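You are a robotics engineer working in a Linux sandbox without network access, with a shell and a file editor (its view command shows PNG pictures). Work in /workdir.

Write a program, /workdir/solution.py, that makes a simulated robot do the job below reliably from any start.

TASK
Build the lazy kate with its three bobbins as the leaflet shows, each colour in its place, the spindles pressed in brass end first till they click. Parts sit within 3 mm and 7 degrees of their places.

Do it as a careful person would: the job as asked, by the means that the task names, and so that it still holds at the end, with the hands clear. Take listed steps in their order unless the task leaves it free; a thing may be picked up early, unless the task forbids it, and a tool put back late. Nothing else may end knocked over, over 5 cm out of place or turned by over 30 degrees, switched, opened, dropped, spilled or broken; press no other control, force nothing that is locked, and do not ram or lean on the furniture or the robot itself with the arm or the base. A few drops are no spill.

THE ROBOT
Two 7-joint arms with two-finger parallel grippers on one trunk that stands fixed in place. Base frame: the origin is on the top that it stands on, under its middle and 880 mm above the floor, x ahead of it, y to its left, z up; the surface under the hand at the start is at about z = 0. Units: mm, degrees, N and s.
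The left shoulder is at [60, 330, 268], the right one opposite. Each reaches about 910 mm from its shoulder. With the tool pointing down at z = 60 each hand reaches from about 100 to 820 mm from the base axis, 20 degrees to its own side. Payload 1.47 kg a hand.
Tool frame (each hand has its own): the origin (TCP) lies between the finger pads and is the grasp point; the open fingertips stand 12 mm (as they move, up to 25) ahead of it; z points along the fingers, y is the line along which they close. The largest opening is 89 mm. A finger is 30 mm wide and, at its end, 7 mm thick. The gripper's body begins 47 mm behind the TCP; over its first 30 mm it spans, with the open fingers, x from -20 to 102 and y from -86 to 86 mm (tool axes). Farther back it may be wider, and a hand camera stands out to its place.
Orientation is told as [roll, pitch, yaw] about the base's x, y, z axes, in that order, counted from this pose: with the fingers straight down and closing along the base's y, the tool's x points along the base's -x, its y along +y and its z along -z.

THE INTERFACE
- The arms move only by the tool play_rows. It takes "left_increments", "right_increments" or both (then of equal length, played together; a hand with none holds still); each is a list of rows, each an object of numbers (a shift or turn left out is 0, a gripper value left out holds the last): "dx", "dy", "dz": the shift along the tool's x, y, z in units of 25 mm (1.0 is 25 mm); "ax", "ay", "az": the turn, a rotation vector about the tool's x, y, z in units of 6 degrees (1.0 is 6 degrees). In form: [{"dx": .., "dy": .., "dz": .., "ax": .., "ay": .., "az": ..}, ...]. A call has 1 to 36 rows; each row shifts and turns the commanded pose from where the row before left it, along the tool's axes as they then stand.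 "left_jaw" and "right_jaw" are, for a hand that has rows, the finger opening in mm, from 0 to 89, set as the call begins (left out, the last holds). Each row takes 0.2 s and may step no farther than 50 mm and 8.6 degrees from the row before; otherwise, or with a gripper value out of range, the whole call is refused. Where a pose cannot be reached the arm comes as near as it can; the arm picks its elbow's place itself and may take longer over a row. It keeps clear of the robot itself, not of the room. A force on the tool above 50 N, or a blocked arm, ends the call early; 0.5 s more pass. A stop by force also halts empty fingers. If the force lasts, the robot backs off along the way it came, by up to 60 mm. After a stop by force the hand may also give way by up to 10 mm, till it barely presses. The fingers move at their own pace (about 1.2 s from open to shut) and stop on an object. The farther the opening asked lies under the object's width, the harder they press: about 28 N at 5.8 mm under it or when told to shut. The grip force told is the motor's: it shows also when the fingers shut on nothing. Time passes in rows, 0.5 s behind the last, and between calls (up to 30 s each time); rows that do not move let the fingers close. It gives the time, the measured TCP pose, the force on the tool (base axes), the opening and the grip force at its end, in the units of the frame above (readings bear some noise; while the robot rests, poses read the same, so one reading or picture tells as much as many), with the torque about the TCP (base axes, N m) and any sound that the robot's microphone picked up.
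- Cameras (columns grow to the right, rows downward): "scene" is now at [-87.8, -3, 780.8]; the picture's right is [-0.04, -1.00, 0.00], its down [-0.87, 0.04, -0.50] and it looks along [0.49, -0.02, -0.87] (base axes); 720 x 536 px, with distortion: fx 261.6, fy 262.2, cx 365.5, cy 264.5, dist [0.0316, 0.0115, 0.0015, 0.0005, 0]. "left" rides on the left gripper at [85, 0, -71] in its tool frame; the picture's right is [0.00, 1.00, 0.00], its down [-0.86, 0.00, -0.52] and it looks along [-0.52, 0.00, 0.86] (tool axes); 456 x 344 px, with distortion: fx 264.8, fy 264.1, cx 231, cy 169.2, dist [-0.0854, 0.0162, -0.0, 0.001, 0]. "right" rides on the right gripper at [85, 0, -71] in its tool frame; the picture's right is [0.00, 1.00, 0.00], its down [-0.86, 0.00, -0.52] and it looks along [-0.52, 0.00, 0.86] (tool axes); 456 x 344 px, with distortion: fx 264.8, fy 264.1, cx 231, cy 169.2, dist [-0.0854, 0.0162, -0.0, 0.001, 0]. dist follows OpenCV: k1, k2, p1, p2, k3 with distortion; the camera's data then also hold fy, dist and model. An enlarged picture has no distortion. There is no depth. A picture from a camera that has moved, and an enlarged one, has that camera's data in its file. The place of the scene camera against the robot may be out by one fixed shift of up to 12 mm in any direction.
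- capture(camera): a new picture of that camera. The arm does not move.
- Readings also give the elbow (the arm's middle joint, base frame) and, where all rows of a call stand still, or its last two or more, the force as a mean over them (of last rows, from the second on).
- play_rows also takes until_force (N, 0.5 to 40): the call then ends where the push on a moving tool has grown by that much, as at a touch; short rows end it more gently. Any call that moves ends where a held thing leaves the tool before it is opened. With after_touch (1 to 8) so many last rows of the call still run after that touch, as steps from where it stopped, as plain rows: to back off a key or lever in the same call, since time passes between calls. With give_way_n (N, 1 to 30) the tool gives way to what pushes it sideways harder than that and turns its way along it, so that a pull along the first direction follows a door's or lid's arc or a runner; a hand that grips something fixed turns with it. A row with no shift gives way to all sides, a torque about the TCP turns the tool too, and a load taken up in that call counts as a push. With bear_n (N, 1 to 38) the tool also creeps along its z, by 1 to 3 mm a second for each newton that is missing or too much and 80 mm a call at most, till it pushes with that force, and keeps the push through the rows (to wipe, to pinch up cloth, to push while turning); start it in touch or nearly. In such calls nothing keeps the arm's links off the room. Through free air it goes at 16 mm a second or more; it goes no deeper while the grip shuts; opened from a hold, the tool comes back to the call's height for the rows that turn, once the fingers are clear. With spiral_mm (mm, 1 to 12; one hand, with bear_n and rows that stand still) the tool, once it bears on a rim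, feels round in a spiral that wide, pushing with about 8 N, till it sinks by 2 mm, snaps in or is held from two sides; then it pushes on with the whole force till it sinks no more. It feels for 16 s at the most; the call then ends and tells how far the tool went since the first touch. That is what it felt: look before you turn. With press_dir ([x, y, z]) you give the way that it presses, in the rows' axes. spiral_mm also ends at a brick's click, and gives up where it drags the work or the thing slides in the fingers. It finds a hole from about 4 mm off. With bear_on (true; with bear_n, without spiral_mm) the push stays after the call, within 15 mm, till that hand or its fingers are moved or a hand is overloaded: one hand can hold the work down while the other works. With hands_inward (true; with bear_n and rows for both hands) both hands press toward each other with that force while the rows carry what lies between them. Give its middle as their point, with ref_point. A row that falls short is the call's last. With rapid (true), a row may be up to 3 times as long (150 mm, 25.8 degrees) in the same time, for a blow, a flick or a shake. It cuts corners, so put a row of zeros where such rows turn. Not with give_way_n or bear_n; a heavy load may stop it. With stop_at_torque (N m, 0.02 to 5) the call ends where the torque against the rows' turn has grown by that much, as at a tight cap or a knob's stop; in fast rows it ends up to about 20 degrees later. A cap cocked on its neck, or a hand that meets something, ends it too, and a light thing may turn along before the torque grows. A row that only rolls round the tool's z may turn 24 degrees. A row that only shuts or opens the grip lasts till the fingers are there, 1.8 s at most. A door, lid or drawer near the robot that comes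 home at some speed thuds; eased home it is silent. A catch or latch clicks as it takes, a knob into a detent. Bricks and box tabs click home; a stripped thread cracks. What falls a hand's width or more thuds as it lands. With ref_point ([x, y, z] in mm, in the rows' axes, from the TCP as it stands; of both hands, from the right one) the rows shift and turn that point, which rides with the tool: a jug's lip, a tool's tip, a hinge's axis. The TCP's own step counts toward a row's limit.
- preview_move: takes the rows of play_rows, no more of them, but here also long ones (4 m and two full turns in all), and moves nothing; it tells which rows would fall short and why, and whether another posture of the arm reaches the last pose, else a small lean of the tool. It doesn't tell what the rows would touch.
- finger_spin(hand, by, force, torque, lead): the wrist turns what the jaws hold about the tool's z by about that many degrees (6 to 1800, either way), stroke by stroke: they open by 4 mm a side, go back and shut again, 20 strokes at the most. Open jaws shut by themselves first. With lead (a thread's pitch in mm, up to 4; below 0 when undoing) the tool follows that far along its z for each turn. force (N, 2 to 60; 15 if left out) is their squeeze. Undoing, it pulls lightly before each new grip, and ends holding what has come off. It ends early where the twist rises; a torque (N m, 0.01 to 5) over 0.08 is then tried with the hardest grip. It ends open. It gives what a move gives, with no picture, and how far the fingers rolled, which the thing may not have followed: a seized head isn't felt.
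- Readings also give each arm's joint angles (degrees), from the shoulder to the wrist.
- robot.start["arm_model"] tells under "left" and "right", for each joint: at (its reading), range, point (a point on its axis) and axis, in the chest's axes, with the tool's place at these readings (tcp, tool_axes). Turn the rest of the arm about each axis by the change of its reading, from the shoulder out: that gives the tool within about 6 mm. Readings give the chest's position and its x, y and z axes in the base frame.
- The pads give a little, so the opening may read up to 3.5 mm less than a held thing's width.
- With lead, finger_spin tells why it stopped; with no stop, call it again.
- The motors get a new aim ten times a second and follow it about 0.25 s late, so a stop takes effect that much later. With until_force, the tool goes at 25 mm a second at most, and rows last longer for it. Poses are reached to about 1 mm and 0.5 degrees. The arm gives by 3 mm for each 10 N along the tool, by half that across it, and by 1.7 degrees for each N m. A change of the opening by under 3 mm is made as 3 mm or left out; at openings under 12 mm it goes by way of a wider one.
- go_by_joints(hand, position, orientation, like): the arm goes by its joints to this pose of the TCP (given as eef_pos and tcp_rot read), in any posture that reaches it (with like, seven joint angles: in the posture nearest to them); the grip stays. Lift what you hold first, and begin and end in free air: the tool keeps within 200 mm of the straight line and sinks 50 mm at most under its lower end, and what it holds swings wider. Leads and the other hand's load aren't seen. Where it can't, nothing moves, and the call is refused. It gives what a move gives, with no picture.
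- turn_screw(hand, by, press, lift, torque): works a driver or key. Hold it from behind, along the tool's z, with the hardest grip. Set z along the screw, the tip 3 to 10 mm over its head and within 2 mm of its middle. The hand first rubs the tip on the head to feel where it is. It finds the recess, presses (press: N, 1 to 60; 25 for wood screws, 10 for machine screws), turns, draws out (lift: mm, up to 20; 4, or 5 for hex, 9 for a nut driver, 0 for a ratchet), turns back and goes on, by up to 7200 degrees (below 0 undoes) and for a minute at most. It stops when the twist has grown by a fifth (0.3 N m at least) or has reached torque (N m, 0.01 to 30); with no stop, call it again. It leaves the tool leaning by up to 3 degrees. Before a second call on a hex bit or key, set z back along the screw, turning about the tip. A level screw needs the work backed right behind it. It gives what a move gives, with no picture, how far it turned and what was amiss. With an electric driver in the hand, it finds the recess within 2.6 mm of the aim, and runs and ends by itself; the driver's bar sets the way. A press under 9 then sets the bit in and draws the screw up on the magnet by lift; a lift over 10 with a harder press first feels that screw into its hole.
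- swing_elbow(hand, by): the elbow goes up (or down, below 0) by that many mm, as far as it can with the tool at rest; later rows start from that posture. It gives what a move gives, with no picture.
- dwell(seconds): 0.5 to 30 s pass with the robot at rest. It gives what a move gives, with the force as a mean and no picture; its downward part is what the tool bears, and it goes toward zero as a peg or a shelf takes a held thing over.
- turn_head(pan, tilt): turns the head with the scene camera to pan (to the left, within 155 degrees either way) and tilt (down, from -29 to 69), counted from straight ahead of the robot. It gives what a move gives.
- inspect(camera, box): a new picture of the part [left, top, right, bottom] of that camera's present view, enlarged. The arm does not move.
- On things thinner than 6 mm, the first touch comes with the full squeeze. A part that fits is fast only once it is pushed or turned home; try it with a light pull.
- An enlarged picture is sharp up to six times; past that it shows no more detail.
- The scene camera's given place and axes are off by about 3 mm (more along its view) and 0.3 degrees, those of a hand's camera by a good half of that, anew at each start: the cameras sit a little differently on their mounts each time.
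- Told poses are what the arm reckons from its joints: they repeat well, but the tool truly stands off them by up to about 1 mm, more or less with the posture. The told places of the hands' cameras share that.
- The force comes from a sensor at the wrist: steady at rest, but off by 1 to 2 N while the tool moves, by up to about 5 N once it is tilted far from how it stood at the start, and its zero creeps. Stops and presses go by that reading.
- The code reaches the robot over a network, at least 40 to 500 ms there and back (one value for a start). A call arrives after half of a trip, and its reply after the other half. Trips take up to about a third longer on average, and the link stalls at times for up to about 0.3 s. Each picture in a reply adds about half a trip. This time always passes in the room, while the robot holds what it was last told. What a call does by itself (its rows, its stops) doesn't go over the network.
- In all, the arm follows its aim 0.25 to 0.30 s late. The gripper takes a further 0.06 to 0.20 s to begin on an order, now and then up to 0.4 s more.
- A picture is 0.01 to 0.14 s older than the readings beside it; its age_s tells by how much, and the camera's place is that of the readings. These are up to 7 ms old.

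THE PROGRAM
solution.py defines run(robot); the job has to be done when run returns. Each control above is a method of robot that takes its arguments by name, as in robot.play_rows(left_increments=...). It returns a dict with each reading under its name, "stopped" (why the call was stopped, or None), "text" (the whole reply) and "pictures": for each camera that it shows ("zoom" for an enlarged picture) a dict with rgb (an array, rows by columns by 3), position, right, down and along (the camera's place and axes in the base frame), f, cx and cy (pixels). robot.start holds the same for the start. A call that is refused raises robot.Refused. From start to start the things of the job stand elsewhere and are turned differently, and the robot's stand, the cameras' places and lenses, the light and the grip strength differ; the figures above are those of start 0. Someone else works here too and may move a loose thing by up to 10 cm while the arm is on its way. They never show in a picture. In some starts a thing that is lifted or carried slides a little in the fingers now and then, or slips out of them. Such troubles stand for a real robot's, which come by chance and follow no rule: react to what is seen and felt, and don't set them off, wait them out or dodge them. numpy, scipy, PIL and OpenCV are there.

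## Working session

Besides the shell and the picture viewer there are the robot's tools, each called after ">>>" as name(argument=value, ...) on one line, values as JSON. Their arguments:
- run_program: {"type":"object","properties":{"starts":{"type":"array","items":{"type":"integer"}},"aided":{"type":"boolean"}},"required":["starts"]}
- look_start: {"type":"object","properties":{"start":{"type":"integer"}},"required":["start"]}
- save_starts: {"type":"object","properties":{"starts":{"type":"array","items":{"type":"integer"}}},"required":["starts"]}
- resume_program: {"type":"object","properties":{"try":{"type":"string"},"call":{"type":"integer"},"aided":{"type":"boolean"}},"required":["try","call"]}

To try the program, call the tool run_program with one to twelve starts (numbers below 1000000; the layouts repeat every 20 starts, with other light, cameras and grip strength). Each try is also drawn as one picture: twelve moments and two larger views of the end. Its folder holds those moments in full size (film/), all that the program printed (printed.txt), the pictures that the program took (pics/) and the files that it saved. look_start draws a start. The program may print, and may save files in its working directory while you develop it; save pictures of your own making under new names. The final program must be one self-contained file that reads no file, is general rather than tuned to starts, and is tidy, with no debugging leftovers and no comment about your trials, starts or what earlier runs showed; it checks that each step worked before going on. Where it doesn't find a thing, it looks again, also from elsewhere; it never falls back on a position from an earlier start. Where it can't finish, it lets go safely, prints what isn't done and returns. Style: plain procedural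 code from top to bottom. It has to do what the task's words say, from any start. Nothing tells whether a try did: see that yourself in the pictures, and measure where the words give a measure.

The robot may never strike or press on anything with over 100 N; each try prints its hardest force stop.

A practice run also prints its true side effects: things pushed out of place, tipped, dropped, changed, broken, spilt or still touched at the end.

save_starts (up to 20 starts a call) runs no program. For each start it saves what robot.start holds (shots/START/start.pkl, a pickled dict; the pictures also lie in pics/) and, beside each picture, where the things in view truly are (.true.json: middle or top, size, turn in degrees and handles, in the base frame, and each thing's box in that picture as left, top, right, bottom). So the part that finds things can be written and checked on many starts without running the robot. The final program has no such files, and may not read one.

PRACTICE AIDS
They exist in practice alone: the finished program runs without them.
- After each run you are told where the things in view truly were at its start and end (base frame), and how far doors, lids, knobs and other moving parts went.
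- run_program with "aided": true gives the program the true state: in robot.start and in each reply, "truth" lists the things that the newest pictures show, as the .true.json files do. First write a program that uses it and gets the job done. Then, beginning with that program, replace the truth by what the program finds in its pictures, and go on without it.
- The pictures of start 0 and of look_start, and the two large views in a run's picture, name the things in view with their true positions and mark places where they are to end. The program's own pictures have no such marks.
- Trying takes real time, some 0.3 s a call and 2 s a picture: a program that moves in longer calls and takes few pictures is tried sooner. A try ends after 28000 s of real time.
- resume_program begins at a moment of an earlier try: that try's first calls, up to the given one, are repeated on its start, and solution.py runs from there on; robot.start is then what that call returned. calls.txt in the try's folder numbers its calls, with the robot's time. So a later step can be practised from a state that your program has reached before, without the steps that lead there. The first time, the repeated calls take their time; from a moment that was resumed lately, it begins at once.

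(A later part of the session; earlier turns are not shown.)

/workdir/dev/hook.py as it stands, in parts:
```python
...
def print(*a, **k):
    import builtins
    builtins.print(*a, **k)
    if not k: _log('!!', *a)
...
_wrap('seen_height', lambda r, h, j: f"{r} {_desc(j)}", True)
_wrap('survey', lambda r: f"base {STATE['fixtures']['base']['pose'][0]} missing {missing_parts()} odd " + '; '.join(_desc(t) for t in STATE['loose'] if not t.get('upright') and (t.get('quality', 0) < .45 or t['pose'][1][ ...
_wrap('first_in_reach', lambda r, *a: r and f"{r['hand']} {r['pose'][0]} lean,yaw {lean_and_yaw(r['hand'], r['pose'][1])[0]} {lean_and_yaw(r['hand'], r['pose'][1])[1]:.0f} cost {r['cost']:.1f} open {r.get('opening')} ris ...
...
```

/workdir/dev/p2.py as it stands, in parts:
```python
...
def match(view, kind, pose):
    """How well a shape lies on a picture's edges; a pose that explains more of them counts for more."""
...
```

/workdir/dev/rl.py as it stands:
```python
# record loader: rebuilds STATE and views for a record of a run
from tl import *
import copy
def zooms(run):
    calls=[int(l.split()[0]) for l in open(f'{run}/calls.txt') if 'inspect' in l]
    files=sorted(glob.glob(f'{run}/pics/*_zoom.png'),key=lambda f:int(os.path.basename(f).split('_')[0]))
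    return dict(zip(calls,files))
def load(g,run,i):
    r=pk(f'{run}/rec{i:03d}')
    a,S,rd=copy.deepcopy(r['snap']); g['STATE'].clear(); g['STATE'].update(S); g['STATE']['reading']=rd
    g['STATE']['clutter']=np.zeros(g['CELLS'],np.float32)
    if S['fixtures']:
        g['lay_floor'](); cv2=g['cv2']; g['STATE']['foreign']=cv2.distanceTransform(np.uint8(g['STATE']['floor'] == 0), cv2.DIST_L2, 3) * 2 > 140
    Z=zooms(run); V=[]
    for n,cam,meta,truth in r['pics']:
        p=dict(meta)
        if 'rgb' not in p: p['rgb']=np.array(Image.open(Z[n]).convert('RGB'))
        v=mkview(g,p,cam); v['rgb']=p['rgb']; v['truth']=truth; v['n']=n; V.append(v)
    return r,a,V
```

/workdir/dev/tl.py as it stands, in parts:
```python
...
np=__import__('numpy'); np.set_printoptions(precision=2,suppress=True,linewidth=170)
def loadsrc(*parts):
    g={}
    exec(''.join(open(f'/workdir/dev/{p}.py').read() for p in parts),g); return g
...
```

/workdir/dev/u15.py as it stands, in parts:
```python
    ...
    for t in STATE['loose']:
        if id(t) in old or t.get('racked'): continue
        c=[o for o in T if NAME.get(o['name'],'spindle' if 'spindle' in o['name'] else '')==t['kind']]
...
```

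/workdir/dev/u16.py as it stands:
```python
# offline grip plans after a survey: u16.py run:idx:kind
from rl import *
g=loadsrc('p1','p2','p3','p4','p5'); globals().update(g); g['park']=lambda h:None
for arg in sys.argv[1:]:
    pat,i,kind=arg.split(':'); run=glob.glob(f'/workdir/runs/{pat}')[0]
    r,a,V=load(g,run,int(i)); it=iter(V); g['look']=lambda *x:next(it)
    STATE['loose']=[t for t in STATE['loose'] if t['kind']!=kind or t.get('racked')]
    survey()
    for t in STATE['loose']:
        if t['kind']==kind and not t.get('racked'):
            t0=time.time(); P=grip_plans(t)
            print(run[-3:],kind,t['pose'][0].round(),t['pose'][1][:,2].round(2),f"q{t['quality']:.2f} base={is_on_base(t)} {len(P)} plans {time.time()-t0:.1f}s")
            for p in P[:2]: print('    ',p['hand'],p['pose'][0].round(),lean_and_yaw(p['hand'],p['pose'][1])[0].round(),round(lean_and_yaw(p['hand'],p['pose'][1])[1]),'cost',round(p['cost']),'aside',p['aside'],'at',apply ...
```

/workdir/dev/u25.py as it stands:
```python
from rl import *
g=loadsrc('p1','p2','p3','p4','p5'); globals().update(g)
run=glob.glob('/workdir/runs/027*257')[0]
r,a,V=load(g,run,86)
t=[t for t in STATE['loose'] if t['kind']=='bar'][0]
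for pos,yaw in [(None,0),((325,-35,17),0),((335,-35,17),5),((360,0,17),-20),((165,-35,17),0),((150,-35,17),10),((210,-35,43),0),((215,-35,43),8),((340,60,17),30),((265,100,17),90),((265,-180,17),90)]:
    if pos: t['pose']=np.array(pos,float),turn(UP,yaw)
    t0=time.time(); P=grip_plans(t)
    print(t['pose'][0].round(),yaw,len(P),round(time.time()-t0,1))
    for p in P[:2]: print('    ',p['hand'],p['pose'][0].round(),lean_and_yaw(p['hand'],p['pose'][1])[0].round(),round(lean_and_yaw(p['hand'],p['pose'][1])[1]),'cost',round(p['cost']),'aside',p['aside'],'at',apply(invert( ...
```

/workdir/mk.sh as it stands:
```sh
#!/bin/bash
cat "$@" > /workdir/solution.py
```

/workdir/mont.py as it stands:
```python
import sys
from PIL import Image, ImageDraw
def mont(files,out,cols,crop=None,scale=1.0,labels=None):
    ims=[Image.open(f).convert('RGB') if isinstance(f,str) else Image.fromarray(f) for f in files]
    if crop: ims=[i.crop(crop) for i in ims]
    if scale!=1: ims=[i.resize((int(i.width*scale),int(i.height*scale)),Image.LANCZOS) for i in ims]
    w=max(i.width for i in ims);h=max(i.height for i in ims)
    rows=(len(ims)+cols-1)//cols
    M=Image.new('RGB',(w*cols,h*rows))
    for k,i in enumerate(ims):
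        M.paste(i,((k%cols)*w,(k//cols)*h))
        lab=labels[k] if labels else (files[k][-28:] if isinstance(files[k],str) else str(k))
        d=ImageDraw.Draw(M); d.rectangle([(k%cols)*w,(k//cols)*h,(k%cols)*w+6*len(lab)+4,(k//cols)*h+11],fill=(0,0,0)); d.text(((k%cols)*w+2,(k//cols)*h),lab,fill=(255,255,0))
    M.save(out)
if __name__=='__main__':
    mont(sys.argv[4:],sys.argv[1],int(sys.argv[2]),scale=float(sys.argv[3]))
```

```bash
cd /workdir/dev; cat p3.py
```

```text
# ---------------------------------------------------------------- the room as a map of heights
# A thing is a dict with its kind, colour and pose.

CELL = 2
CORNER = (-100, -900)
CELLS = (500, 900)
BOARD_TOP = 12
INTO_BASE = ("spindle", "post")


def all_things():
    """Everything known that stands on the board or the table."""
    return [thing for kind, thing in STATE["fixtures"].items() if kind != "board"] + STATE["built"] + STATE["loose"]


def cells_of(points):
    return tuple(np.clip((points[..., i] - CORNER[i]) / CELL + 0.5, 0, CELLS[i] - 1).astype(np.int32) for i in (0, 1))


def spread_out(heights, by):
    disc = cv2.getStructuringElement(cv2.MORPH_ELLIPSE, (2 * int(abs(by) / CELL) + 1,) * 2)
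    return cv2.dilate(heights, disc) if by > 0 else cv2.erode(heights, disc)


def height_map(things):
    heights = np.zeros(CELLS, np.float32)
    for thing in things:
        points = apply(thing["pose"], SHAPES[thing["kind"]]["skin"])
        layer, outline = np.zeros(CELLS, np.float32), np.zeros(CELLS, np.uint8)
        index = cells_of(points)
        np.maximum.at(layer, index, points[:, 2])
        cv2.fillPoly(outline, [cv2.convexHull(np.c_[index[1], index[0]].astype(np.int32))], 1)
        size = int(SHAPES[thing["kind"]]["step"] / CELL) + 3 | 1
        heights = np.maximum(heights, cv2.dilate(layer, np.ones((size, size), np.uint8)) * outline)
    return heights


def lay_floor():
    """The heights that loose parts can lie on."""
    tops = [thing for kind, thing in STATE["fixtures"].items() if kind != "leaflet"]
    STATE["floor"] = spread_out(height_map(tops), -2)


def resting_height(kind, positions, rotations, level):
    """How high a shape's middle lies in each pose: borne by its middle if level, else by any of its skin."""
    skin = SHAPES[kind]["skin"]
    points = placed_points(positions * 0, rotations, skin[::len(skin) // 160 * 2 + 1])
    return (STATE["floor"][cells_of(np.float32(positions) + points * (0.7 if level else 1))] - points[..., 2]).max(0)


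def edging(view):
    """The board's wooden edging in a picture."""
    band = np.zeros(view["colour"].shape[:2], np.uint8)
    if "board" in STATE["fixtures"]:
        pose = STATE["fixtures"]["board"]["pose"]
        for points in (apply(pose, SHAPES["board"]["edges"][:, :3] - UP * depth) for depth in (0, 9)):
            outline = cv2.convexHull(np.clip(project(view, points), -3000, 3000).astype(np.int32))
            cv2.polylines(band, [outline], True, 1, int(14 * pixels_per_mm(view, pose[0])) + 1)
    return band > 0


def map_clutter(views):
    """How high unknown things may stand on each spot: up to where the ground shows behind them."""
    spots = np.c_[grid(range(CELLS[0]), range(CELLS[1])) * CELL + CORNER, STATE["floor"].ravel()]
    heights = np.full(len(spots), np.inf)
    for view in views:
        strange = (colour_mask(view, "board", "table") == 0) & ~silhouettes(view, all_things(), 3) & ~edging(view)
        strange = cv2.morphologyEx(np.float32(strange), cv2.MORPH_OPEN, np.ones((3, 3)))
        strange = cv2.morphologyEx(strange, cv2.MORPH_CLOSE, np.ones((7, 7)))
        index = np.flatnonzero(in_picture(view, project(view, spots)))
        own, rise = np.full(len(spots), np.inf), 0
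        while len(index) and rise < 150:
            own[index] = rise
            u, v = np.clip(project(view, spots[index] + UP * rise), 0, np.array(strange.shape[::-1]) - 1).astype(int).T
            index, rise = index[strange[v, u] > 0], rise + 5
        heights = np.minimum(heights, own)
    heights = np.where(np.isfinite(heights) & (heights > 10), spots[:, 2] + heights - 5, 0)
    STATE["clutter"] = heights.reshape(CELLS).astype(np.float32)


# ---------------------------------------------------------------- finding things

def attitudes(tilts, headings, spins=(0,)):
    """Rotations that lean a shape by each tilt toward each heading."""
    return [turn(UP, heading) @ turn(EYE[1], tilt) @ turn(UP, spin)
            for tilt in tilts for heading in headings for spin in spins]


def around(step, end=360):
    return range(0, end, step)


SQUARE = attitudes([0], range(-15, 16, 3))
FLAT = attitudes([0], [0]) + attitudes([22], around(45))
STEEP = attitudes([45], around(30)) + attitudes([68, 90], around(20))
OVERTURNED = attitudes([135, 158], around(30)) + attitudes([112], around(20))
# For each kind: its colours (None: its own), its usual and its rarer ways of lying, the step of
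# the search, and how far its middle may be from the nearest spot of its colour.
LOOKS = dict(
    base=(["walnut"], SQUARE, [], 6, 0),
    board=(["board"], SQUARE, [], 12, 0),
    rack=(["wood"], SQUARE, [], 5, 6),
    leaflet=(["paper", "board", "cream"], attitudes([-61], range(-15, 16, 3)), [], 8, 30),
    spindle=(["brass", "wood", "orange"], FLAT[:1] + attitudes([90], around(3)),
             attitudes([75, 105], around(3)), 3, 3),
    pad=(["cream", "paper"], FLAT, STEEP, 2.5, 6),
    pulley=(None, FLAT + attitudes([180], [0]), STEEP + OVERTURNED, 3, 6),
    core=(None, FLAT[:1] + attitudes([90], around(8, 180)), attitudes([45, 70], around(10)), 3, 3),
    disc=(None, FLAT + attitudes([180], [0]), STEEP + OVERTURNED, 3, 6),
    bar=(["walnut"], attitudes([0], around(3, 180)), attitudes([10, 25], around(4), [90]), 4, 5),
    knob=(["wood"], FLAT[:1] + attitudes([90], around(20)) + attitudes([145], around(30)),
          attitudes([180], [0]), 2.5, 2),
    post=(["wood"], attitudes([90], around(6), (0, 90)),
          attitudes([0], around(20, 180)) + attitudes([72, 108], around(8)), 4, 3))


def colour_points(kind):
    """Points of a shape that show its colour."""
    skin = SHAPES[kind]["skin"]
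    skin = skin[skin[:, 2] < dict(spindle=-59, post=31).get(kind, np.inf)]
    middle = skin.mean(0)
    return middle + 0.85 * (skin[::len(skin) // 80 * 2 + 1] - middle)


def part_mask(view, kind, colour):
    """Where a picture shows a part's colour."""
    names = LOOKS[kind][0] or [colour]
    return np.maximum(colour_mask(view, *names), colour_mask(view, *BLEACHED.get(names[0], ())) * view["glare"])


def colour_share(view, kind, mask, positions, rotation):
    """How much of a shape shows its colour in each position; a knob's foot and a spindle's brass have to show too."""
    pixels = project(view, placed_points(positions, rotation, colour_points(kind)))
    share = sample(mask, pixels).sum(0) / np.maximum(in_picture(view, pixels).sum(0), 0.6 * len(pixels))
    if kind == "knob":
        foot = project(view, placed_points(positions, rotation, circle(4, -11.5 * UP)[:, :3]))
        return np.minimum(share, 0.25 + sample(mask, foot).mean(0))
    return np.minimum(share, 1.5 * spindle_marks(view, positions, rotation)[0]) if kind == "spindle" else share


def quality(view, thing):
    """How well a thing shows in a picture where it is believed to be, from 0 to about 1."""
    if thing.get("upright"):
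        return match(view, thing["kind"], thing["pose"])
    mask = part_mask(view, thing["kind"], thing["colour"])
    share = colour_share(view, thing["kind"], mask, thing["pose"][0][None], thing["pose"][1])[0]
    return match(view, thing["kind"], thing["pose"]) * min(1, 0.2 + share / 0.7)


def rough_guesses(view, kind, colour, known, rotations, area=None):
    """Tries the kind in each rotation on every unexplained spot of its colour; the best come first."""
    names, _, _, step, reach = LOOKS[kind]
    mask, scale = part_mask(view, kind, colour), scale_of(view)
    spots = mask * ~silhouettes(view, known, 1)
    thin, thick = (cv2.morphologyEx(spots, cv2.MORPH_OPEN, np.ones((int(size * scale) + 1,) * 2)) for size in (3, 13))
    spots = np.where(edging(view) & (names is not None), thick, thin)
    spots = cv2.dilate(spots, np.ones((int(2 * reach * scale) + 1,) * 2))
    pixels = grid(*[np.arange(0, size, step * scale) for size in mask.shape[::-1]])
    pixels = pixels[spots[pixels[:, 1].astype(int), pixels[:, 0].astype(int)] > 0]
    ground = on_level(view, pixels, 130 if kind == "leaflet" else 20)[:, :2]
    if area is None:
        inside = ~STATE["foreign"][cells_of(ground)]
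    else:
        inside = ((ground > area[0]) & (ground < area[1])).all(1)
    pixels, patches = pixels[inside], (ground[inside] // (30 * step)) @ (1000, 1)
    middle, guesses = colour_points(kind).mean(0), []
    for patch in np.unique(patches):
        seeds = pixels[patches == patch]
        for rotation in rotations:
            anchor, level = rotation @ middle, tilt_of(kind, rotation) < 0.5
            positions = on_level(view, seeds, 20) - anchor
            for _ in range(2):
                positions[:, 2] = resting_height(kind, positions, rotation, level)
                positions = on_level(view, seeds, positions[:, 2] + anchor[2]) - anchor
            share = colour_share(view, kind, mask, positions, rotation)
            if share.max() < 0.35:
                continue
            keep = np.argsort(-share)[:np.clip((share > share.max() - 0.25).sum(), 1, 300)]
            points, directions, shown = template(view, kind, (positions[keep[0]], rotation))
            if shown.sum() > 10:
                score = edge_score(view, placed_points(positions[keep], rotation, points), directions, 0.6 * step)
                score = with_gloss(score, view, kind, positions[keep], rotation) * np.minimum(1, 0.2 + share[keep] / 0.7)
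                guesses.append((score.max(), (positions[keep[score.argmax()]], rotation)))
    return sorted(guesses, key=lambda guess: -guess[0])


def levelled(kind, rotation):
    """The nearest way in which a thing would stand or lie on a flat top."""
    if "box" in SHAPES[kind]:
        axis = rotation[:, abs(rotation[2]).argmax()]
    else:
        axis = rotation[:, 2] if abs(rotation[2, 2]) > 0.7 else unit(UP - rotation[2, 2] * rotation[:, 2])
    return turn_onto(axis * np.sign(axis[2]), UP) @ rotation


def tilt_of(kind, rotation):
    """By how much a thing leans from that."""
    return np.degrees(Rotation.from_matrix(levelled(kind, rotation) @ rotation.T).magnitude())


def settle(view, thing, slack):
    """A thing fitted on what it lies on: as on a flat top or, if that fits clearly better, leaning."""
    kind, pose = thing["kind"], thing["pose"]
    size, options = SHAPES[kind]["size"], []
    swing = 0 if abs(pose[1][2, 2]) > 0.9999 and "box" not in SHAPES[kind] else 60 * slack / size
    if tilt_of(kind, pose[1]) < 0.5:
        pose, _ = fit([view], kind, pose, [slack, slack, 0, 0, 0, swing], resting=True)
        options.append(dict(thing, pose=pose, quality=quality(view, dict(thing, pose=pose))))
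    if not options or 0.15 < options[0]["quality"] < 0.6 and kind != "knob":
        lean = min(300 / size, 8)
        pose, _ = fit([view], kind, pose, [slack, slack, 0, lean, lean, swing], resting=True)
        if tilt_of(kind, pose[1]) > 0.8 * lean:
            options.append(dict(thing, pose=pose, quality=quality(view, dict(thing, pose=pose)) - 0.06))
        elif not options:
            return settle(view, dict(thing, pose=(pose[0], levelled(kind, pose[1]))), slack)
    best = max(options, key=lambda option: option["quality"])
    most = 1 if kind == "spindle" else 0.1 + 1.7 * crosswise(view, kind, best["pose"])
    return dict(best, quality=min(best["quality"], most) - 0.05 * (best["pose"][1][2, 2] < -0.5))


def candidates(view, kind, colour, known, count, rare=False):
    """The best guesses for so many things of a kind, each fitted."""
    tried = []
    for score, pose in rough_guesses(view, kind, colour, known, LOOKS[kind][2 if rare else 1]):
        near = [other for other in tried if np.linalg.norm(other[0] - pose[0]) < 25]
        shown = in_picture(view, project(view, apply(pose, SHAPES[kind]["skin"]))).mean()
        if score > 0.12 and shown > 0.6 and len(near) < 3 and len(tried) < 3 + 3 * count:
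            tried.append(pose)
    return [settle(view, dict(kind=kind, colour=colour, pose=pose), 0.7 * LOOKS[kind][3]) for pose in tried]


def overlap(a, b):
    """Whether two things would take up the same room."""
    if np.linalg.norm(a["pose"][0] - b["pose"][0]) > SHAPES[a["kind"]]["size"] + SHAPES[b["kind"]]["size"]:
        return False
    return any(is_inside(SHAPES[one["kind"]], apply(compose(invert(one["pose"]), other["pose"]),
                                                    0.8 * SHAPES[other["kind"]]["skin"])).mean() > 0.1
               for one, other in ((a, b), (b, a)))


def is_free(thing, others):
    """Whether a part could be there: not on foreign ground nor in one of the others, though a spindle may lie across them."""
    others = [other for other in others if (other["kind"] == "spindle") == (thing["kind"] == "spindle")]
    return not STATE["foreign"][cells_of(thing["pose"][0])] and not any(overlap(thing, other) for other in others)


def missing_parts():
    """The (kind, colour) pairs of the parts that are neither built in nor known to lie somewhere."""
    missing = list(STATE["parts"])
    for thing in STATE["built"] + STATE["loose"]:
        missing.remove((thing["kind"], thing["colour"]))
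    return missing


def add_loose(thing):
    """Notes a loose part. A spindle or the post that stands upright is known by its edges alone, as in the rack."""
    STATE["loose"].append(dict(thing, upright=thing["kind"] in INTO_BASE and thing["pose"][1][2, 2] > 0.9))


def find_parts(views):
    """Adds to the loose parts those of the missing ones that the pictures show."""
    for rare, least in ((False, 0.45), (False, 0.3), (True, 0.3)):
        found, missing = [], missing_parts()
        for kind, colour in sorted(set(missing), key=str):
            alike = ["leaflet"] + dict(bar=[] if rare else ["base"]).get(kind, ["rack"])
            known = STATE["built"] + STATE["loose"] + STATE["mistaken"] + [STATE["fixtures"][name] for name in alike]
            for view in views:
                found += candidates(view, kind, colour, known, missing.count((kind, colour)), rare)
        for thing in sorted(found, key=lambda one: -one["quality"]):
            if thing["quality"] > least and (thing["kind"], thing["colour"]) in missing_parts():
                if is_free(thing, all_things() + STATE["mistaken"]):
                    add_loose(thing)


def find_racked(views):
    """Adds those of the missing spindles, and the post, that stand in the rack."""
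    rack = STATE["fixtures"]["rack"]["pose"]
    for kind in ("post", "spindle"):
        slots = apply(rack, [[0, y, SHAPES[kind]["half"] - 6] for y in span(-90, 90, 1.5)])
        scores = np.zeros((len(views), len(slots)))
        for row, view in zip(scores, views):
            for part in np.array_split(np.arange(len(slots)), 6):
                points, directions, _ = template(view, kind, (slots[part].mean(0), rack[1]))
                row[part] = edge_score(view, placed_points(slots[part], rack[1], points), directions, 1)
        for _ in range(missing_parts().count((kind, None))):
            for thing in STATE["loose"] + STATE["mistaken"]:
                scores[:, np.linalg.norm(slots - thing["pose"][0], axis=1) < 36] = -1
            view, slot = np.unravel_index(scores.argmax(), scores.shape)
            pose, score = fit([views[view]], kind, (slots[slot], rack[1]), [0.7, 1, 0, 0.5, 0, 0], rack[1], stiffness=0.005)
            if score > 0.25:
                add_loose(dict(kind=kind, colour=None, pose=pose, quality=score))


def find_fixtures(view):
    """Finds the base, the board under it, the rack and the leaflet behind them; tells whether all are there."""
    fixtures = STATE["fixtures"] = {}
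    STATE["floor"] = np.full(CELLS, BOARD_TOP, np.float32)
    area = np.array([[70, -720], [640, 720]])
    for kind in ("base", "board", "rack", "leaflet"):
        step, found = LOOKS[kind][3], []
        if kind == "board":
            base = fixtures["base"]["pose"]
            guesses = [(apply(base, [x, 0, -19]), base[1]) for x in (60, 75, 90)]
        else:
            guesses = [pose for _, pose in rough_guesses(view, kind, None, all_things(), LOOKS[kind][1], area)[:4]]
        for pose in guesses:
            spread = np.array([step, step, 0, 0, 0, 1.5])
            pose, _ = fit([view], kind, pose, spread, resting=kind == "leaflet")
            pose, _ = fit([view], kind, pose, spread / 4, resting=kind == "leaflet")
            found.append(dict(kind=kind, colour=None, pose=pose))
        fixtures[kind] = max(found, key=lambda thing: quality(view, thing), default=None)
        if not found or quality(view, fixtures[kind]) < 0.27:
            return False
        if kind == "board":
            area = fixtures["board"]["pose"][0][:2] + np.array([[-160, -440], [160, 440]])
        if kind == "rack":
            lay_floor()
            area = fixtures["board"]["pose"][0][:2] + np.array([[170, -450], [350, 450]])
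    return True


def colour_order(view):
    """The bobbins' colours from left to right in the leaflet's picture of the finished kate."""
    panel = grid(span(-140, -72, 1), span(-45, 85, 1), [0.5])
    pixels = project(view, apply(STATE["fixtures"]["leaflet"]["pose"], panel))[None]
    weights = {colour: sample(colour_mask(view, colour), pixels)[0] for colour in ("teal", "orange", "purple")}
    if min(weight.sum() for weight in weights.values()) < 15:
        return None
    return sorted(weights, key=lambda colour: -np.median(panel[weights[colour] > 0.5, 1]))
```

```bash
cd /workdir/dev; cat u7.py u21.py; cat tl.py | head -40; ls ../runs | tail -15
```

```text
# offline replay of look_closely: u7.py 'run:idx,idx'
from rl import *
g=loadsrc('p1','p2','p3','p4','p5'); ims=[];L=[]
NAME={'felt brake pad':'pad','bobbin pulley':'pulley','bobbin core':'core','bobbin end disc':'disc','spindle knob':'knob','top bar':'bar','yarn guide post':'post'}
for arg in sys.argv[1:]:
  run,idx=arg.split(':'); run=glob.glob(f'/workdir/runs/{run}')[0]
  ids=list(map(int,idx.split(','))) if idx else [int(f[-7:-4]) for f in sorted(glob.glob(run+'/rec*.pkl'))]
  for i in ids:
    if pk(f'{run}/rec{i:03d}')['name']!='look_closely': continue
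    r,a,V=load(g,run,i); it=iter(V+V[-1:]*3); g['look']=lambda *x:next(it)
    h,t=a; t0=time.time(); t.setdefault('refused',[]); g['look_from_aside']=lambda *x:V[-1]; g['move']=lambda *x,**k:0
    try: g['look_closely'](h,t)
    except g['Mishap'] as e: print(i,e); continue
    c=[o for o in V[0]['truth'] or [] if NAME.get(o['name'],'spindle' if 'spindle' in o['name'] else '')==t['kind']]
    o=min(c,key=lambda o:np.linalg.norm(o['centre']-t['pose'][0]),default=dict(centre=t['pose'][0],tilt=None))
    print(run[-3:],i,t['kind'],t['pose'][0].round(1),'tilt',round(g['angle'](t['pose'][1][:,2],g['UP'])),'q',round(t['quality'],2),'err',(t['pose'][0]-o['centre']).round(1),o['tilt'],round(time.time()-t0,1))
    ims.append(draw(g,V[0],V[0]['rgb'],[t],s=1,box=260)); L.append(str(i))
mont(ims[:24],'/workdir/m1.png',6,labels=L[:24])
# offline check_grip against the truth: u21.py runs kind
from rl import *
import re
from multiprocessing import Pool
g=loadsrc('p1','p2','p3','p4','p5')
if os.environ.get('X'): exec(open(os.environ['X']).read(),g)
NAME={'felt brake pad':'pad','bobbin pulley':'pulley','bobbin core':'core','bobbin end disc':'disc','spindle knob':'knob','top bar':'bar','yarn guide post':'post'}
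def one(job):
    run,i,first=job
    r,a,V=load(g,run,i); g['look']=lambda *x:V[0]; h=a[0]; kind=g['STATE']['held'][h]['kind']
    nom=g['compose'](g['tool_pose'](h),g['STATE']['held'][h]['grip'])
    p=g['check_grip'](h)
    c=[o for o in V[0]['truth'] or [] if NAME.get(o['name'])==kind]
    if not c: return None
    o=min(c,key=lambda o:np.linalg.norm(o['centre']-p[0]))
    if np.linalg.norm(o['centre']-p[0])>40: return None
    t=lambda q:g['angle'](q[1][:,2],g['UP']); T=o['tilt']
    if kind in('pad','core','bar') and T>90: T=180-T
    return run[-12:-9]+run[-3:],i,first,p[0]-o['centre'],t(p),T,g['match'](V[0],kind,p),nom[0]-o['centre'],t(nom)
jobs=[]
for run in sorted(glob.glob('/workdir/runs/'+sys.argv[1])):
    prev=''
    for l in open(run+'/log.txt'):
        m=re.match(r'check_grip\[(\d+)\].*?: (\w+)',l)
        if m and m[2]==sys.argv[2]: jobs.append((run,int(m[1]),prev=='look_closely'))
        m=re.match(r'(look_closely|check_grip)',l)
        if m: prev=m[1]
with Pool(4) as P: R=[r for r in P.map(one,jobs) if r]
for first in (True,False):
    S=[r for r in R if r[2]==first]
    if not S: continue
    e=np.array([np.linalg.norm(r[3][:2]) for r in S]); z=np.array([abs(r[3][2]) for r in S]); t=np.array([abs(r[4]-r[5]) for r in S])
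    print('first' if first else 'later',len(S),'xy',np.percentile(e,[50,80,95,100]),'z',np.percentile(z,[50,80,95,100]),'tilt',np.percentile(t,[50,80,95,100]))
    if os.environ.get('V'):
        for r,a,b,c in zip(S,e,z,t):
            if a>float(os.environ['V']) or b>2.5 or c>6: print('  ',r[0],r[1],r[3].round(1),f't{r[4]:.0f} T{r[5]} q{r[6]:.2f} nom',r[7].round(1),f'{r[8]:.0f}')
import sys,pickle,glob,time,json,os
from PIL import Image
sys.path.insert(0,'/workdir')
from mont import mont
np=__import__('numpy'); np.set_printoptions(precision=2,suppress=True,linewidth=170)
def loadsrc(*parts):
    g={}
    exec(''.join(open(f'/workdir/dev/{p}.py').read() for p in parts),g); return g
def pk(f): return pickle.load(open(f if f.endswith('.pkl') else f+'.pkl','rb'))
def undist(p):
    import cv2
    if 'dist' not in p: return p
    K=np.array([[p['f'],0,p['cx']],[0,p['fy'],p['cy']],[0,0,1]]);K2=K.copy();K2[1,1]=K[0,0]
    q={k:v for k,v in p.items() if k!='dist'}; q['rgb']=cv2.undistort(p['rgb'],K,np.array(p['dist'],float),None,K2); return q
def draw(g,view,rgb,things,s=2,box=None,col=(255,0,0)):
    import cv2
    im=cv2.resize(rgb,None,fx=s,fy=s,interpolation=cv2.INTER_CUBIC); P=[]
    for t in things:
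        pts,_,ok=g['template'](view,t['kind'],t['pose']); px=(g['project'](view,g['apply'](t['pose'],pts))+.5)*s-.5; P.append(px)
        for u,v in px[ok]: cv2.circle(im,(int(round(u*8)),int(round(v*8))),8 if s>1 else 4,col,-1,cv2.LINE_AA,3)
    if box:
        P=np.vstack(P); c=(P.min(0)+P.max(0))/2; r=max((P.max(0)-P.min(0)).max()*.62,20)
        im=cv2.warpAffine(im,np.array([[1,0,r-c[0]],[0,1,r-c[1]]])*box/2/r,(box,box),flags=cv2.INTER_LINEAR)
    return im
def toolpose(g,d,h):
    from scipy.spatial.transform import Rotation as Rot
    return np.array(d['state'][h+'_eef_pos']),Rot.from_euler('xyz',d['state'][h+'_tcp_rot'],degrees=True).as_matrix()@np.diag([-1.,1,-1])

def mkview(g,p,cam='scene'):
    p=undist(p); return g['make_view'](p,g['picture_pose'](p),cam)
027_start255
027_start257
027_start258
028_start300
028_start301
028_start303
028_start304
028_start306
028_start309
028_start311
028_start312
028_start313
028_start316
028_start317
028_start319
```

```bash
cd /workdir/dev; python3 - <<'E'
s=open('rl.py').read()
s=s.replace("    g['STATE']['clutter']=np","    for t in S['loose']+S['built']+S.get('mistaken',[])+[x for x in a if isinstance(x,dict)]:\n        if 'racked' in t: t['upright']=t.pop('racked')\n    g['STATE']['clutter']=np")
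open('rl.py','w').write(s)
s=open('u15.py').read().replace("t.get('racked')","t.get('upright')");open('u15.py','w').write(s)
E
sed -i "s/'racked'/'upright'/g" u16.py u25.py
(timeout 500 python3 u15.py '028*316:16' '028*312:1' '028*30[0-4]:1' > /tmp/a.txt 2>&1 &) ; timeout 500 python3 u7.py '028*316:25,27' '027*255:77,79' ; sleep 100; cat /tmp/a.txt
```

```text
25 the pad isn't where it was
316 27 pad [ 487.7 -621.9   15.9] tilt 90 q 0.45 err [ 223.7 -537.9  -26.1] 0 4.1
255 77 knob [536.4 107.4  11.9] tilt 90 q 0.78 err [ 0.4 -0.6  0.9] 89 0.4
255 79 knob [290.6 196.8  23.9] tilt 90 q 0.8 err [ 0.6 -0.2  0.9] 89 0.4
316 16 13s [] pad [337   3  24] t31/0 q0.38 e8
312 1 17s [('knob', None)] 
300 1 14s [] pulley [278 353  20] t0/0 q0.38 e3
301 1 14s [] 
303 1 14s [] disc [ 343 -539   18] t0/0 q0.45 e20
304 1 13s [] core [436 320  52] t0/0 q0.56 e6; pulley [297 392  20] t0/0 q0.37 e6
```

```bash
cd /workdir/dev; cat > u28.py <<'E'
# offline check_grip for spindles etc: prints change of the grip
from rl import *
import re
from multiprocessing import Pool
g=loadsrc('p1','p2','p3','p4','p5')
def one(job):
    run,i=job
    r,a,V=load(g,run,i); g['look']=lambda *x:V[0]; h=a[0]; H=g['STATE']['held'][h]
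    nom=g['compose'](g['tool_pose'](h),H['grip']); t0=time.time()
    p=g['check_grip'](h)
    old=g['compose'](g['tool_pose'](h),r['after'][1][h]['grip'])
    return run[-3:],i,(p[0]-nom[0]).round(1),(p[0]-old[0]).round(1),round(g['angle'](p[1][:,2],nom[1][:,2]),1),round(time.time()-t0,1)
jobs=[]
for run in sorted(glob.glob('/workdir/runs/'+sys.argv[1])):
    for l in open(run+'/log.txt'):
        m=re.match(r'check_grip\[(\d+)\].*?: (\w+)',l)
        if m and m[2]==sys.argv[2]: jobs.append((run,int(m[1])))
with Pool(2) as P: R=P.map(one,jobs)
print(len(R),'time',np.mean([r[-1] for r in R]))
for r in R:
    if np.abs(r[3]).max()>1.5 or np.abs(r[2]).max()>3: print(*r)
E
timeout 550 python3 u28.py '028*' spindle; timeout 200 python3 u28.py '028*' post
```

```text
45 time 2.1177777777777775
309 3 [ -0.3  -0.5 -20.7] [ -0.    0.3 -20.7] 0.3 1.1
309 10 [-0.6  0.   8.7] [-1.2  1.8  8.7] 0.7 1.4
309 12 [-0.   0.4  7.5] [-0.6  1.1  7.5] 1.2 1.3
309 18 [-0.1 -0.3  7.4] [-1.5  2.2  7.4] 0.5 2.6
309 20 [-0.1  0.3  4.6] [-0.6  1.2  4.6] 0.7 3.2
25 time 1.3159999999999998
```

```bash
cd /workdir/dev; V=2 timeout 500 python3 u21.py '028*' core; python3 kn2.py '028*' | tail -20; python3 kn3.py '028*' | tail -20
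```

```text
first 31 xy [0.83 1.05 1.68 2.73] z [0.36 0.62 1.06 3.52] tilt [0.22 0.8  0.95 1.  ]
   028319 45 [ 1.   2.5 -3.5] t11 T11 q0.44 nom [-3.6 -5.7 14.9] 0
later 36 xy [0.75 1.11 1.33 1.51] z [0.38 1.01 1.23 1.45] tilt [0.14 0.3  0.74 1.  ]
304 r ok
304 r ok
306 l (0.9,0.3,0) t3 n4 F[-0.8  1.1  2.6]
306 r ok
306 l (1.6,-0.4,8) t8 n4 F[-4.4  4.3 11. ]
311 l (0.5,-0.2,2) t4 n5 F[-0.7  0.3 -2.6]
311 r ok
311 r ok
312 l ok
312 r ok
312 r ok
313 r ok
313 l (1.3,-1.1,16) t0 n2 F[-2.6  5.7 15.9] | (0.3,-0.1,0) t0 n3 F[-0.3  1.3  4.1]
313 r ok
317 r ok
317 r (-0.4,-0.1,2) t2 n3 F[-1.5 -1.9  4.3]
317 r (-0.6,-0.1,0) t0 n3 F[-0.9 -0.4  3.4]
319 r ok
319 r ok
319 r ok
301 post r z15 in5.3 side3.7 | slid
303 post r z14 in3.0 side3.7 | r z15 in4.4 side3.0 | slid
304 post r z15 in3.7 side3.6 | slid
311 post r z15 in3.9 side3.1 | slid
[(('bar', 'ok'), 9), (('bar', 'slid'), 1), (('core', 'ok'), 27), (('core', 'slid'), 3), (('disc', 'ok'), 25), (('disc', 'slid'), 5), (('knob', 'ok'), 22), (('knob', 'slid'), 5), (('knob', 'stall'), 3), (('pad', 'ok'), 15), (('pad', 'slid'), 17), (('post', 'slid'), 6), (('post', 'stall'), 4), (('pulley', 'ok'), 20), (('pulley', 'slid'), 10)]
```

```bash
cd /workdir/runs; grep -n -B9 -A8 '!! the left hand was stopped' 028_start300/log.txt | cut -c1-210; echo ----; grep -n -B8 -A6 '!! the core has swung' 028_start319/log.txt | cut -c1-210; echo; grep -h '^!!' 028*/log.txt | sort | uniq -c | sort -rn
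```

```text
161-   #160 t=278.4 l n=9 p=[276.9 351.3 116.3] r=[-0.2, 0.3, 60.0] F=[-0.4, -0.4, 0.6] w=71.7 
162-look_closely[26] #160 (0.3s): pulley teal [278.9 355.   20. ] tilt 0.0 q=0.63 | err [-0.1  0.   0. ] true tilt 0
163-first_in_reach[27] #161 (0.0s): left [278.9 355.   34.6] lean,yaw [ 0.  0. -0.] 62 cost -20.9 open 72 rise None
164-   #163 t=280.6 l n=1 p=[278.6 353.7 116.4] r=[-0.3, 0.3, 61.5] F=[-0.4, -0.2, 0.3] w=71.7 
165-   #164 t=285.4 l n=20 g p=[278.4 353.6  34.9] r=[-0.3, 0.3, 61.4] F=[-0.3, -0.3, 0.5] w=71.7 
166-   #165 t=287.6 l n=1 p=[278.8 353.6  35.2] r=[0.2, 0.3, 61.7] F=[-0.5, -0.4, 0.6] w=56.0 
167-   #166 t=289.5 l n=6 p=[278.  353.8 116.9] r=[0.1, 0.2, 61.7] F=[-0.4, -0.4, 0.2] w=49.6 
168-!! the pulley slipped out of the fingers
169-   #167 t=290.1 l n=13 p=[278.  353.8 117. ] r=[0.1, 0.2, 61.7] F=[-0.3, -0.3, 0.4] w=47.9 stopped in row 1 (left hand): the held thing left the tool; the comman
170:!! the left hand was stopped on its way
171-   #168 t=293.5 l n=13 p=[278.1 353.2 295.2] r=[0.0, 0.2, 61.7] F=[-0.2, -0.4, 0.5] w=47.9 
172-   #169 t=295.6 go_by_joints 
173-survey[27] #169 (2.0s): base [245.3 -35.1  25. ] missing [] odd core teal [532.7 115.6  10.9] tilt 90.0 q=0.52 | err [-1.3  0.6  0.9] true tilt 90; pulley teal [277.3 349.8  20. ] tilt 0.0 q=0.39 | err [-0.
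174-first_in_reach[28] #172 (0.0s): left [277.3 349.8  34.6] lean,yaw [-0. -0.  0.] 58 cost -10.8 open 72 rise None
175-   #174 t=302.1 l n=9 p=[276.3 349.8 116.2] r=[0.4, 0.0, 57.3] F=[-0.4, -0.4, 0.4] w=72.0 
176-look_closely[28] #174 (0.2s): pulley teal [278.7 351.7  20. ] tilt 0.0 q=0.63 | err [ 0.7 -0.3  0. ] true tilt 0
177-first_in_reach[29] #175 (0.0s): left [278.7 351.7  34.6] lean,yaw [ 0. -0.  0.] 60 cost -21.0 open 72 rise None
178-   #177 t=304.2 l n=1 p=[278.3 352.4 116.6] r=[0.3, 0.0, 60.0] F=[-0.6, -0.5, 0.6] w=72.0 
----
244-first_in_reach[45] #239 (0.0s): left [417.  256.1  88. ] lean,yaw [ 0. -0.  0.] 60 cost -21.0 open 38 rise None
245-   #241 t=452.2 l n=1 p=[417.4 256.  169.8] r=[0.0, 0.1, 59.7] F=[-0.3, -0.3, -0.7] w=37.6 
246-   #242 t=457.1 l n=20 g p=[416.8 256.   87.7] r=[0.0, 0.1, 59.7] F=[-0.1, -0.2, -0.3] w=37.6 
247-   #243 t=459.2 l n=1 p=[416.8 256.   87.8] r=[0.0, 0.1, 59.7] F=[0.0, -0.3, -0.2] w=21.2 
248-   #244 t=461.3 l n=6 p=[416.9 256.  170.3] r=[0.0, 0.1, 59.7] F=[0.0, -0.2, -0.9] w=20.8 
249-first_in_reach[45] #244 (0.0s): left [264.7 -34.9 132.8] lean,yaw [-0.1  0.1  0. ] 60 cost 2.1 open None rise 0.0
250-   #246 t=466.6 l n=20 p=[264.4 -34.9 265.7] r=[0.1, 0.0, 59.8] F=[-0.3, 1.6, -0.7] w=20.8 
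251-check_grip[45] #246 (0.2s): core orange [266.3 -30.1 217.6] tilt 12.2 q=0.10 | err [-1.7 -1.1  2.6] true tilt 11 grip [-5.1  0.7 48.1] up [12.2 -0. ]
252:!! the core has swung in the fingers
253-   #249 t=472.7 l n=19 p=[408.8 304.  181.6] r=[0.2, 12.0, 90.0] F=[0.0, -0.1, -0.9] w=20.8 
254-   #250 t=477.4 l n=22 g p=[409.  304.7 103.4] r=[0.1, 12.4, 89.9] F=[-0.1, -0.1, 0.1] w=20.8 stopped in row 19 (left hand): the force on the tool changed by as muc
255-   #251 t=479.0 l n=1 p=[409.1 304.7 103.4] r=[0.1, 12.4, 90.0] F=[0.0, -0.2, -0.5] w=32.4 
256-   #252 t=481.7 l n=9 p=[408.2 304.4 222.4] r=[0.1, 12.4, 89.9] F=[-0.1, -0.3, -0.6] w=32.4 
257-put_down[46] #247 (0.3s): None
258-   #253 t=483.9 l n=6 p=[407.8 304.  295.3] r=[0.1, 12.4, 89.9] F=[0.0, -0.4, -0.7] w=32.4 

     10 !! the spindle isn't where it was
     10 !! The lazy kate is built.
      5 !! the right hand doesn't come up
      4 !! no spindle is to be found
      3 !! the spindle slipped out of the fingers
      2 !! the pulley slipped out of the fingers
      2 !! the knob isn't where it was
      2 !! the fingers didn't get the pad
      2 !! the fingers didn't get the knob
      2 !! the disc slipped out of the fingers
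      1 !! the spindle isn't in its place
      1 !! the spindle doesn't go in
      1 !! the left hand was stopped on its way
      1 !! the core has swung in the fingers
      1 !! no hand finds room at the pad and reaches it
      1 !! Not built in: spindle, pad, pad, pad, teal pulley, orange pulley, purple pulley, teal core, orange core, purple core, teal disc, orange disc, purple disc, bar, knob, knob, knob, post
      1 !! Not built in: pad, teal pulley, orange pulley, purple pulley, teal core, orange core, purple core, teal disc, orange disc, purple disc, bar, knob, knob, knob, post
```

```bash
cd /workdir; ./mk.sh dev/p[1-5].py dev/hook.py; python3 -c "import solution"; rm -f log.txt; mkdir -p bak/r029; cp dev/p[1-5].py bak/r029/
```

```text
(no output)
```

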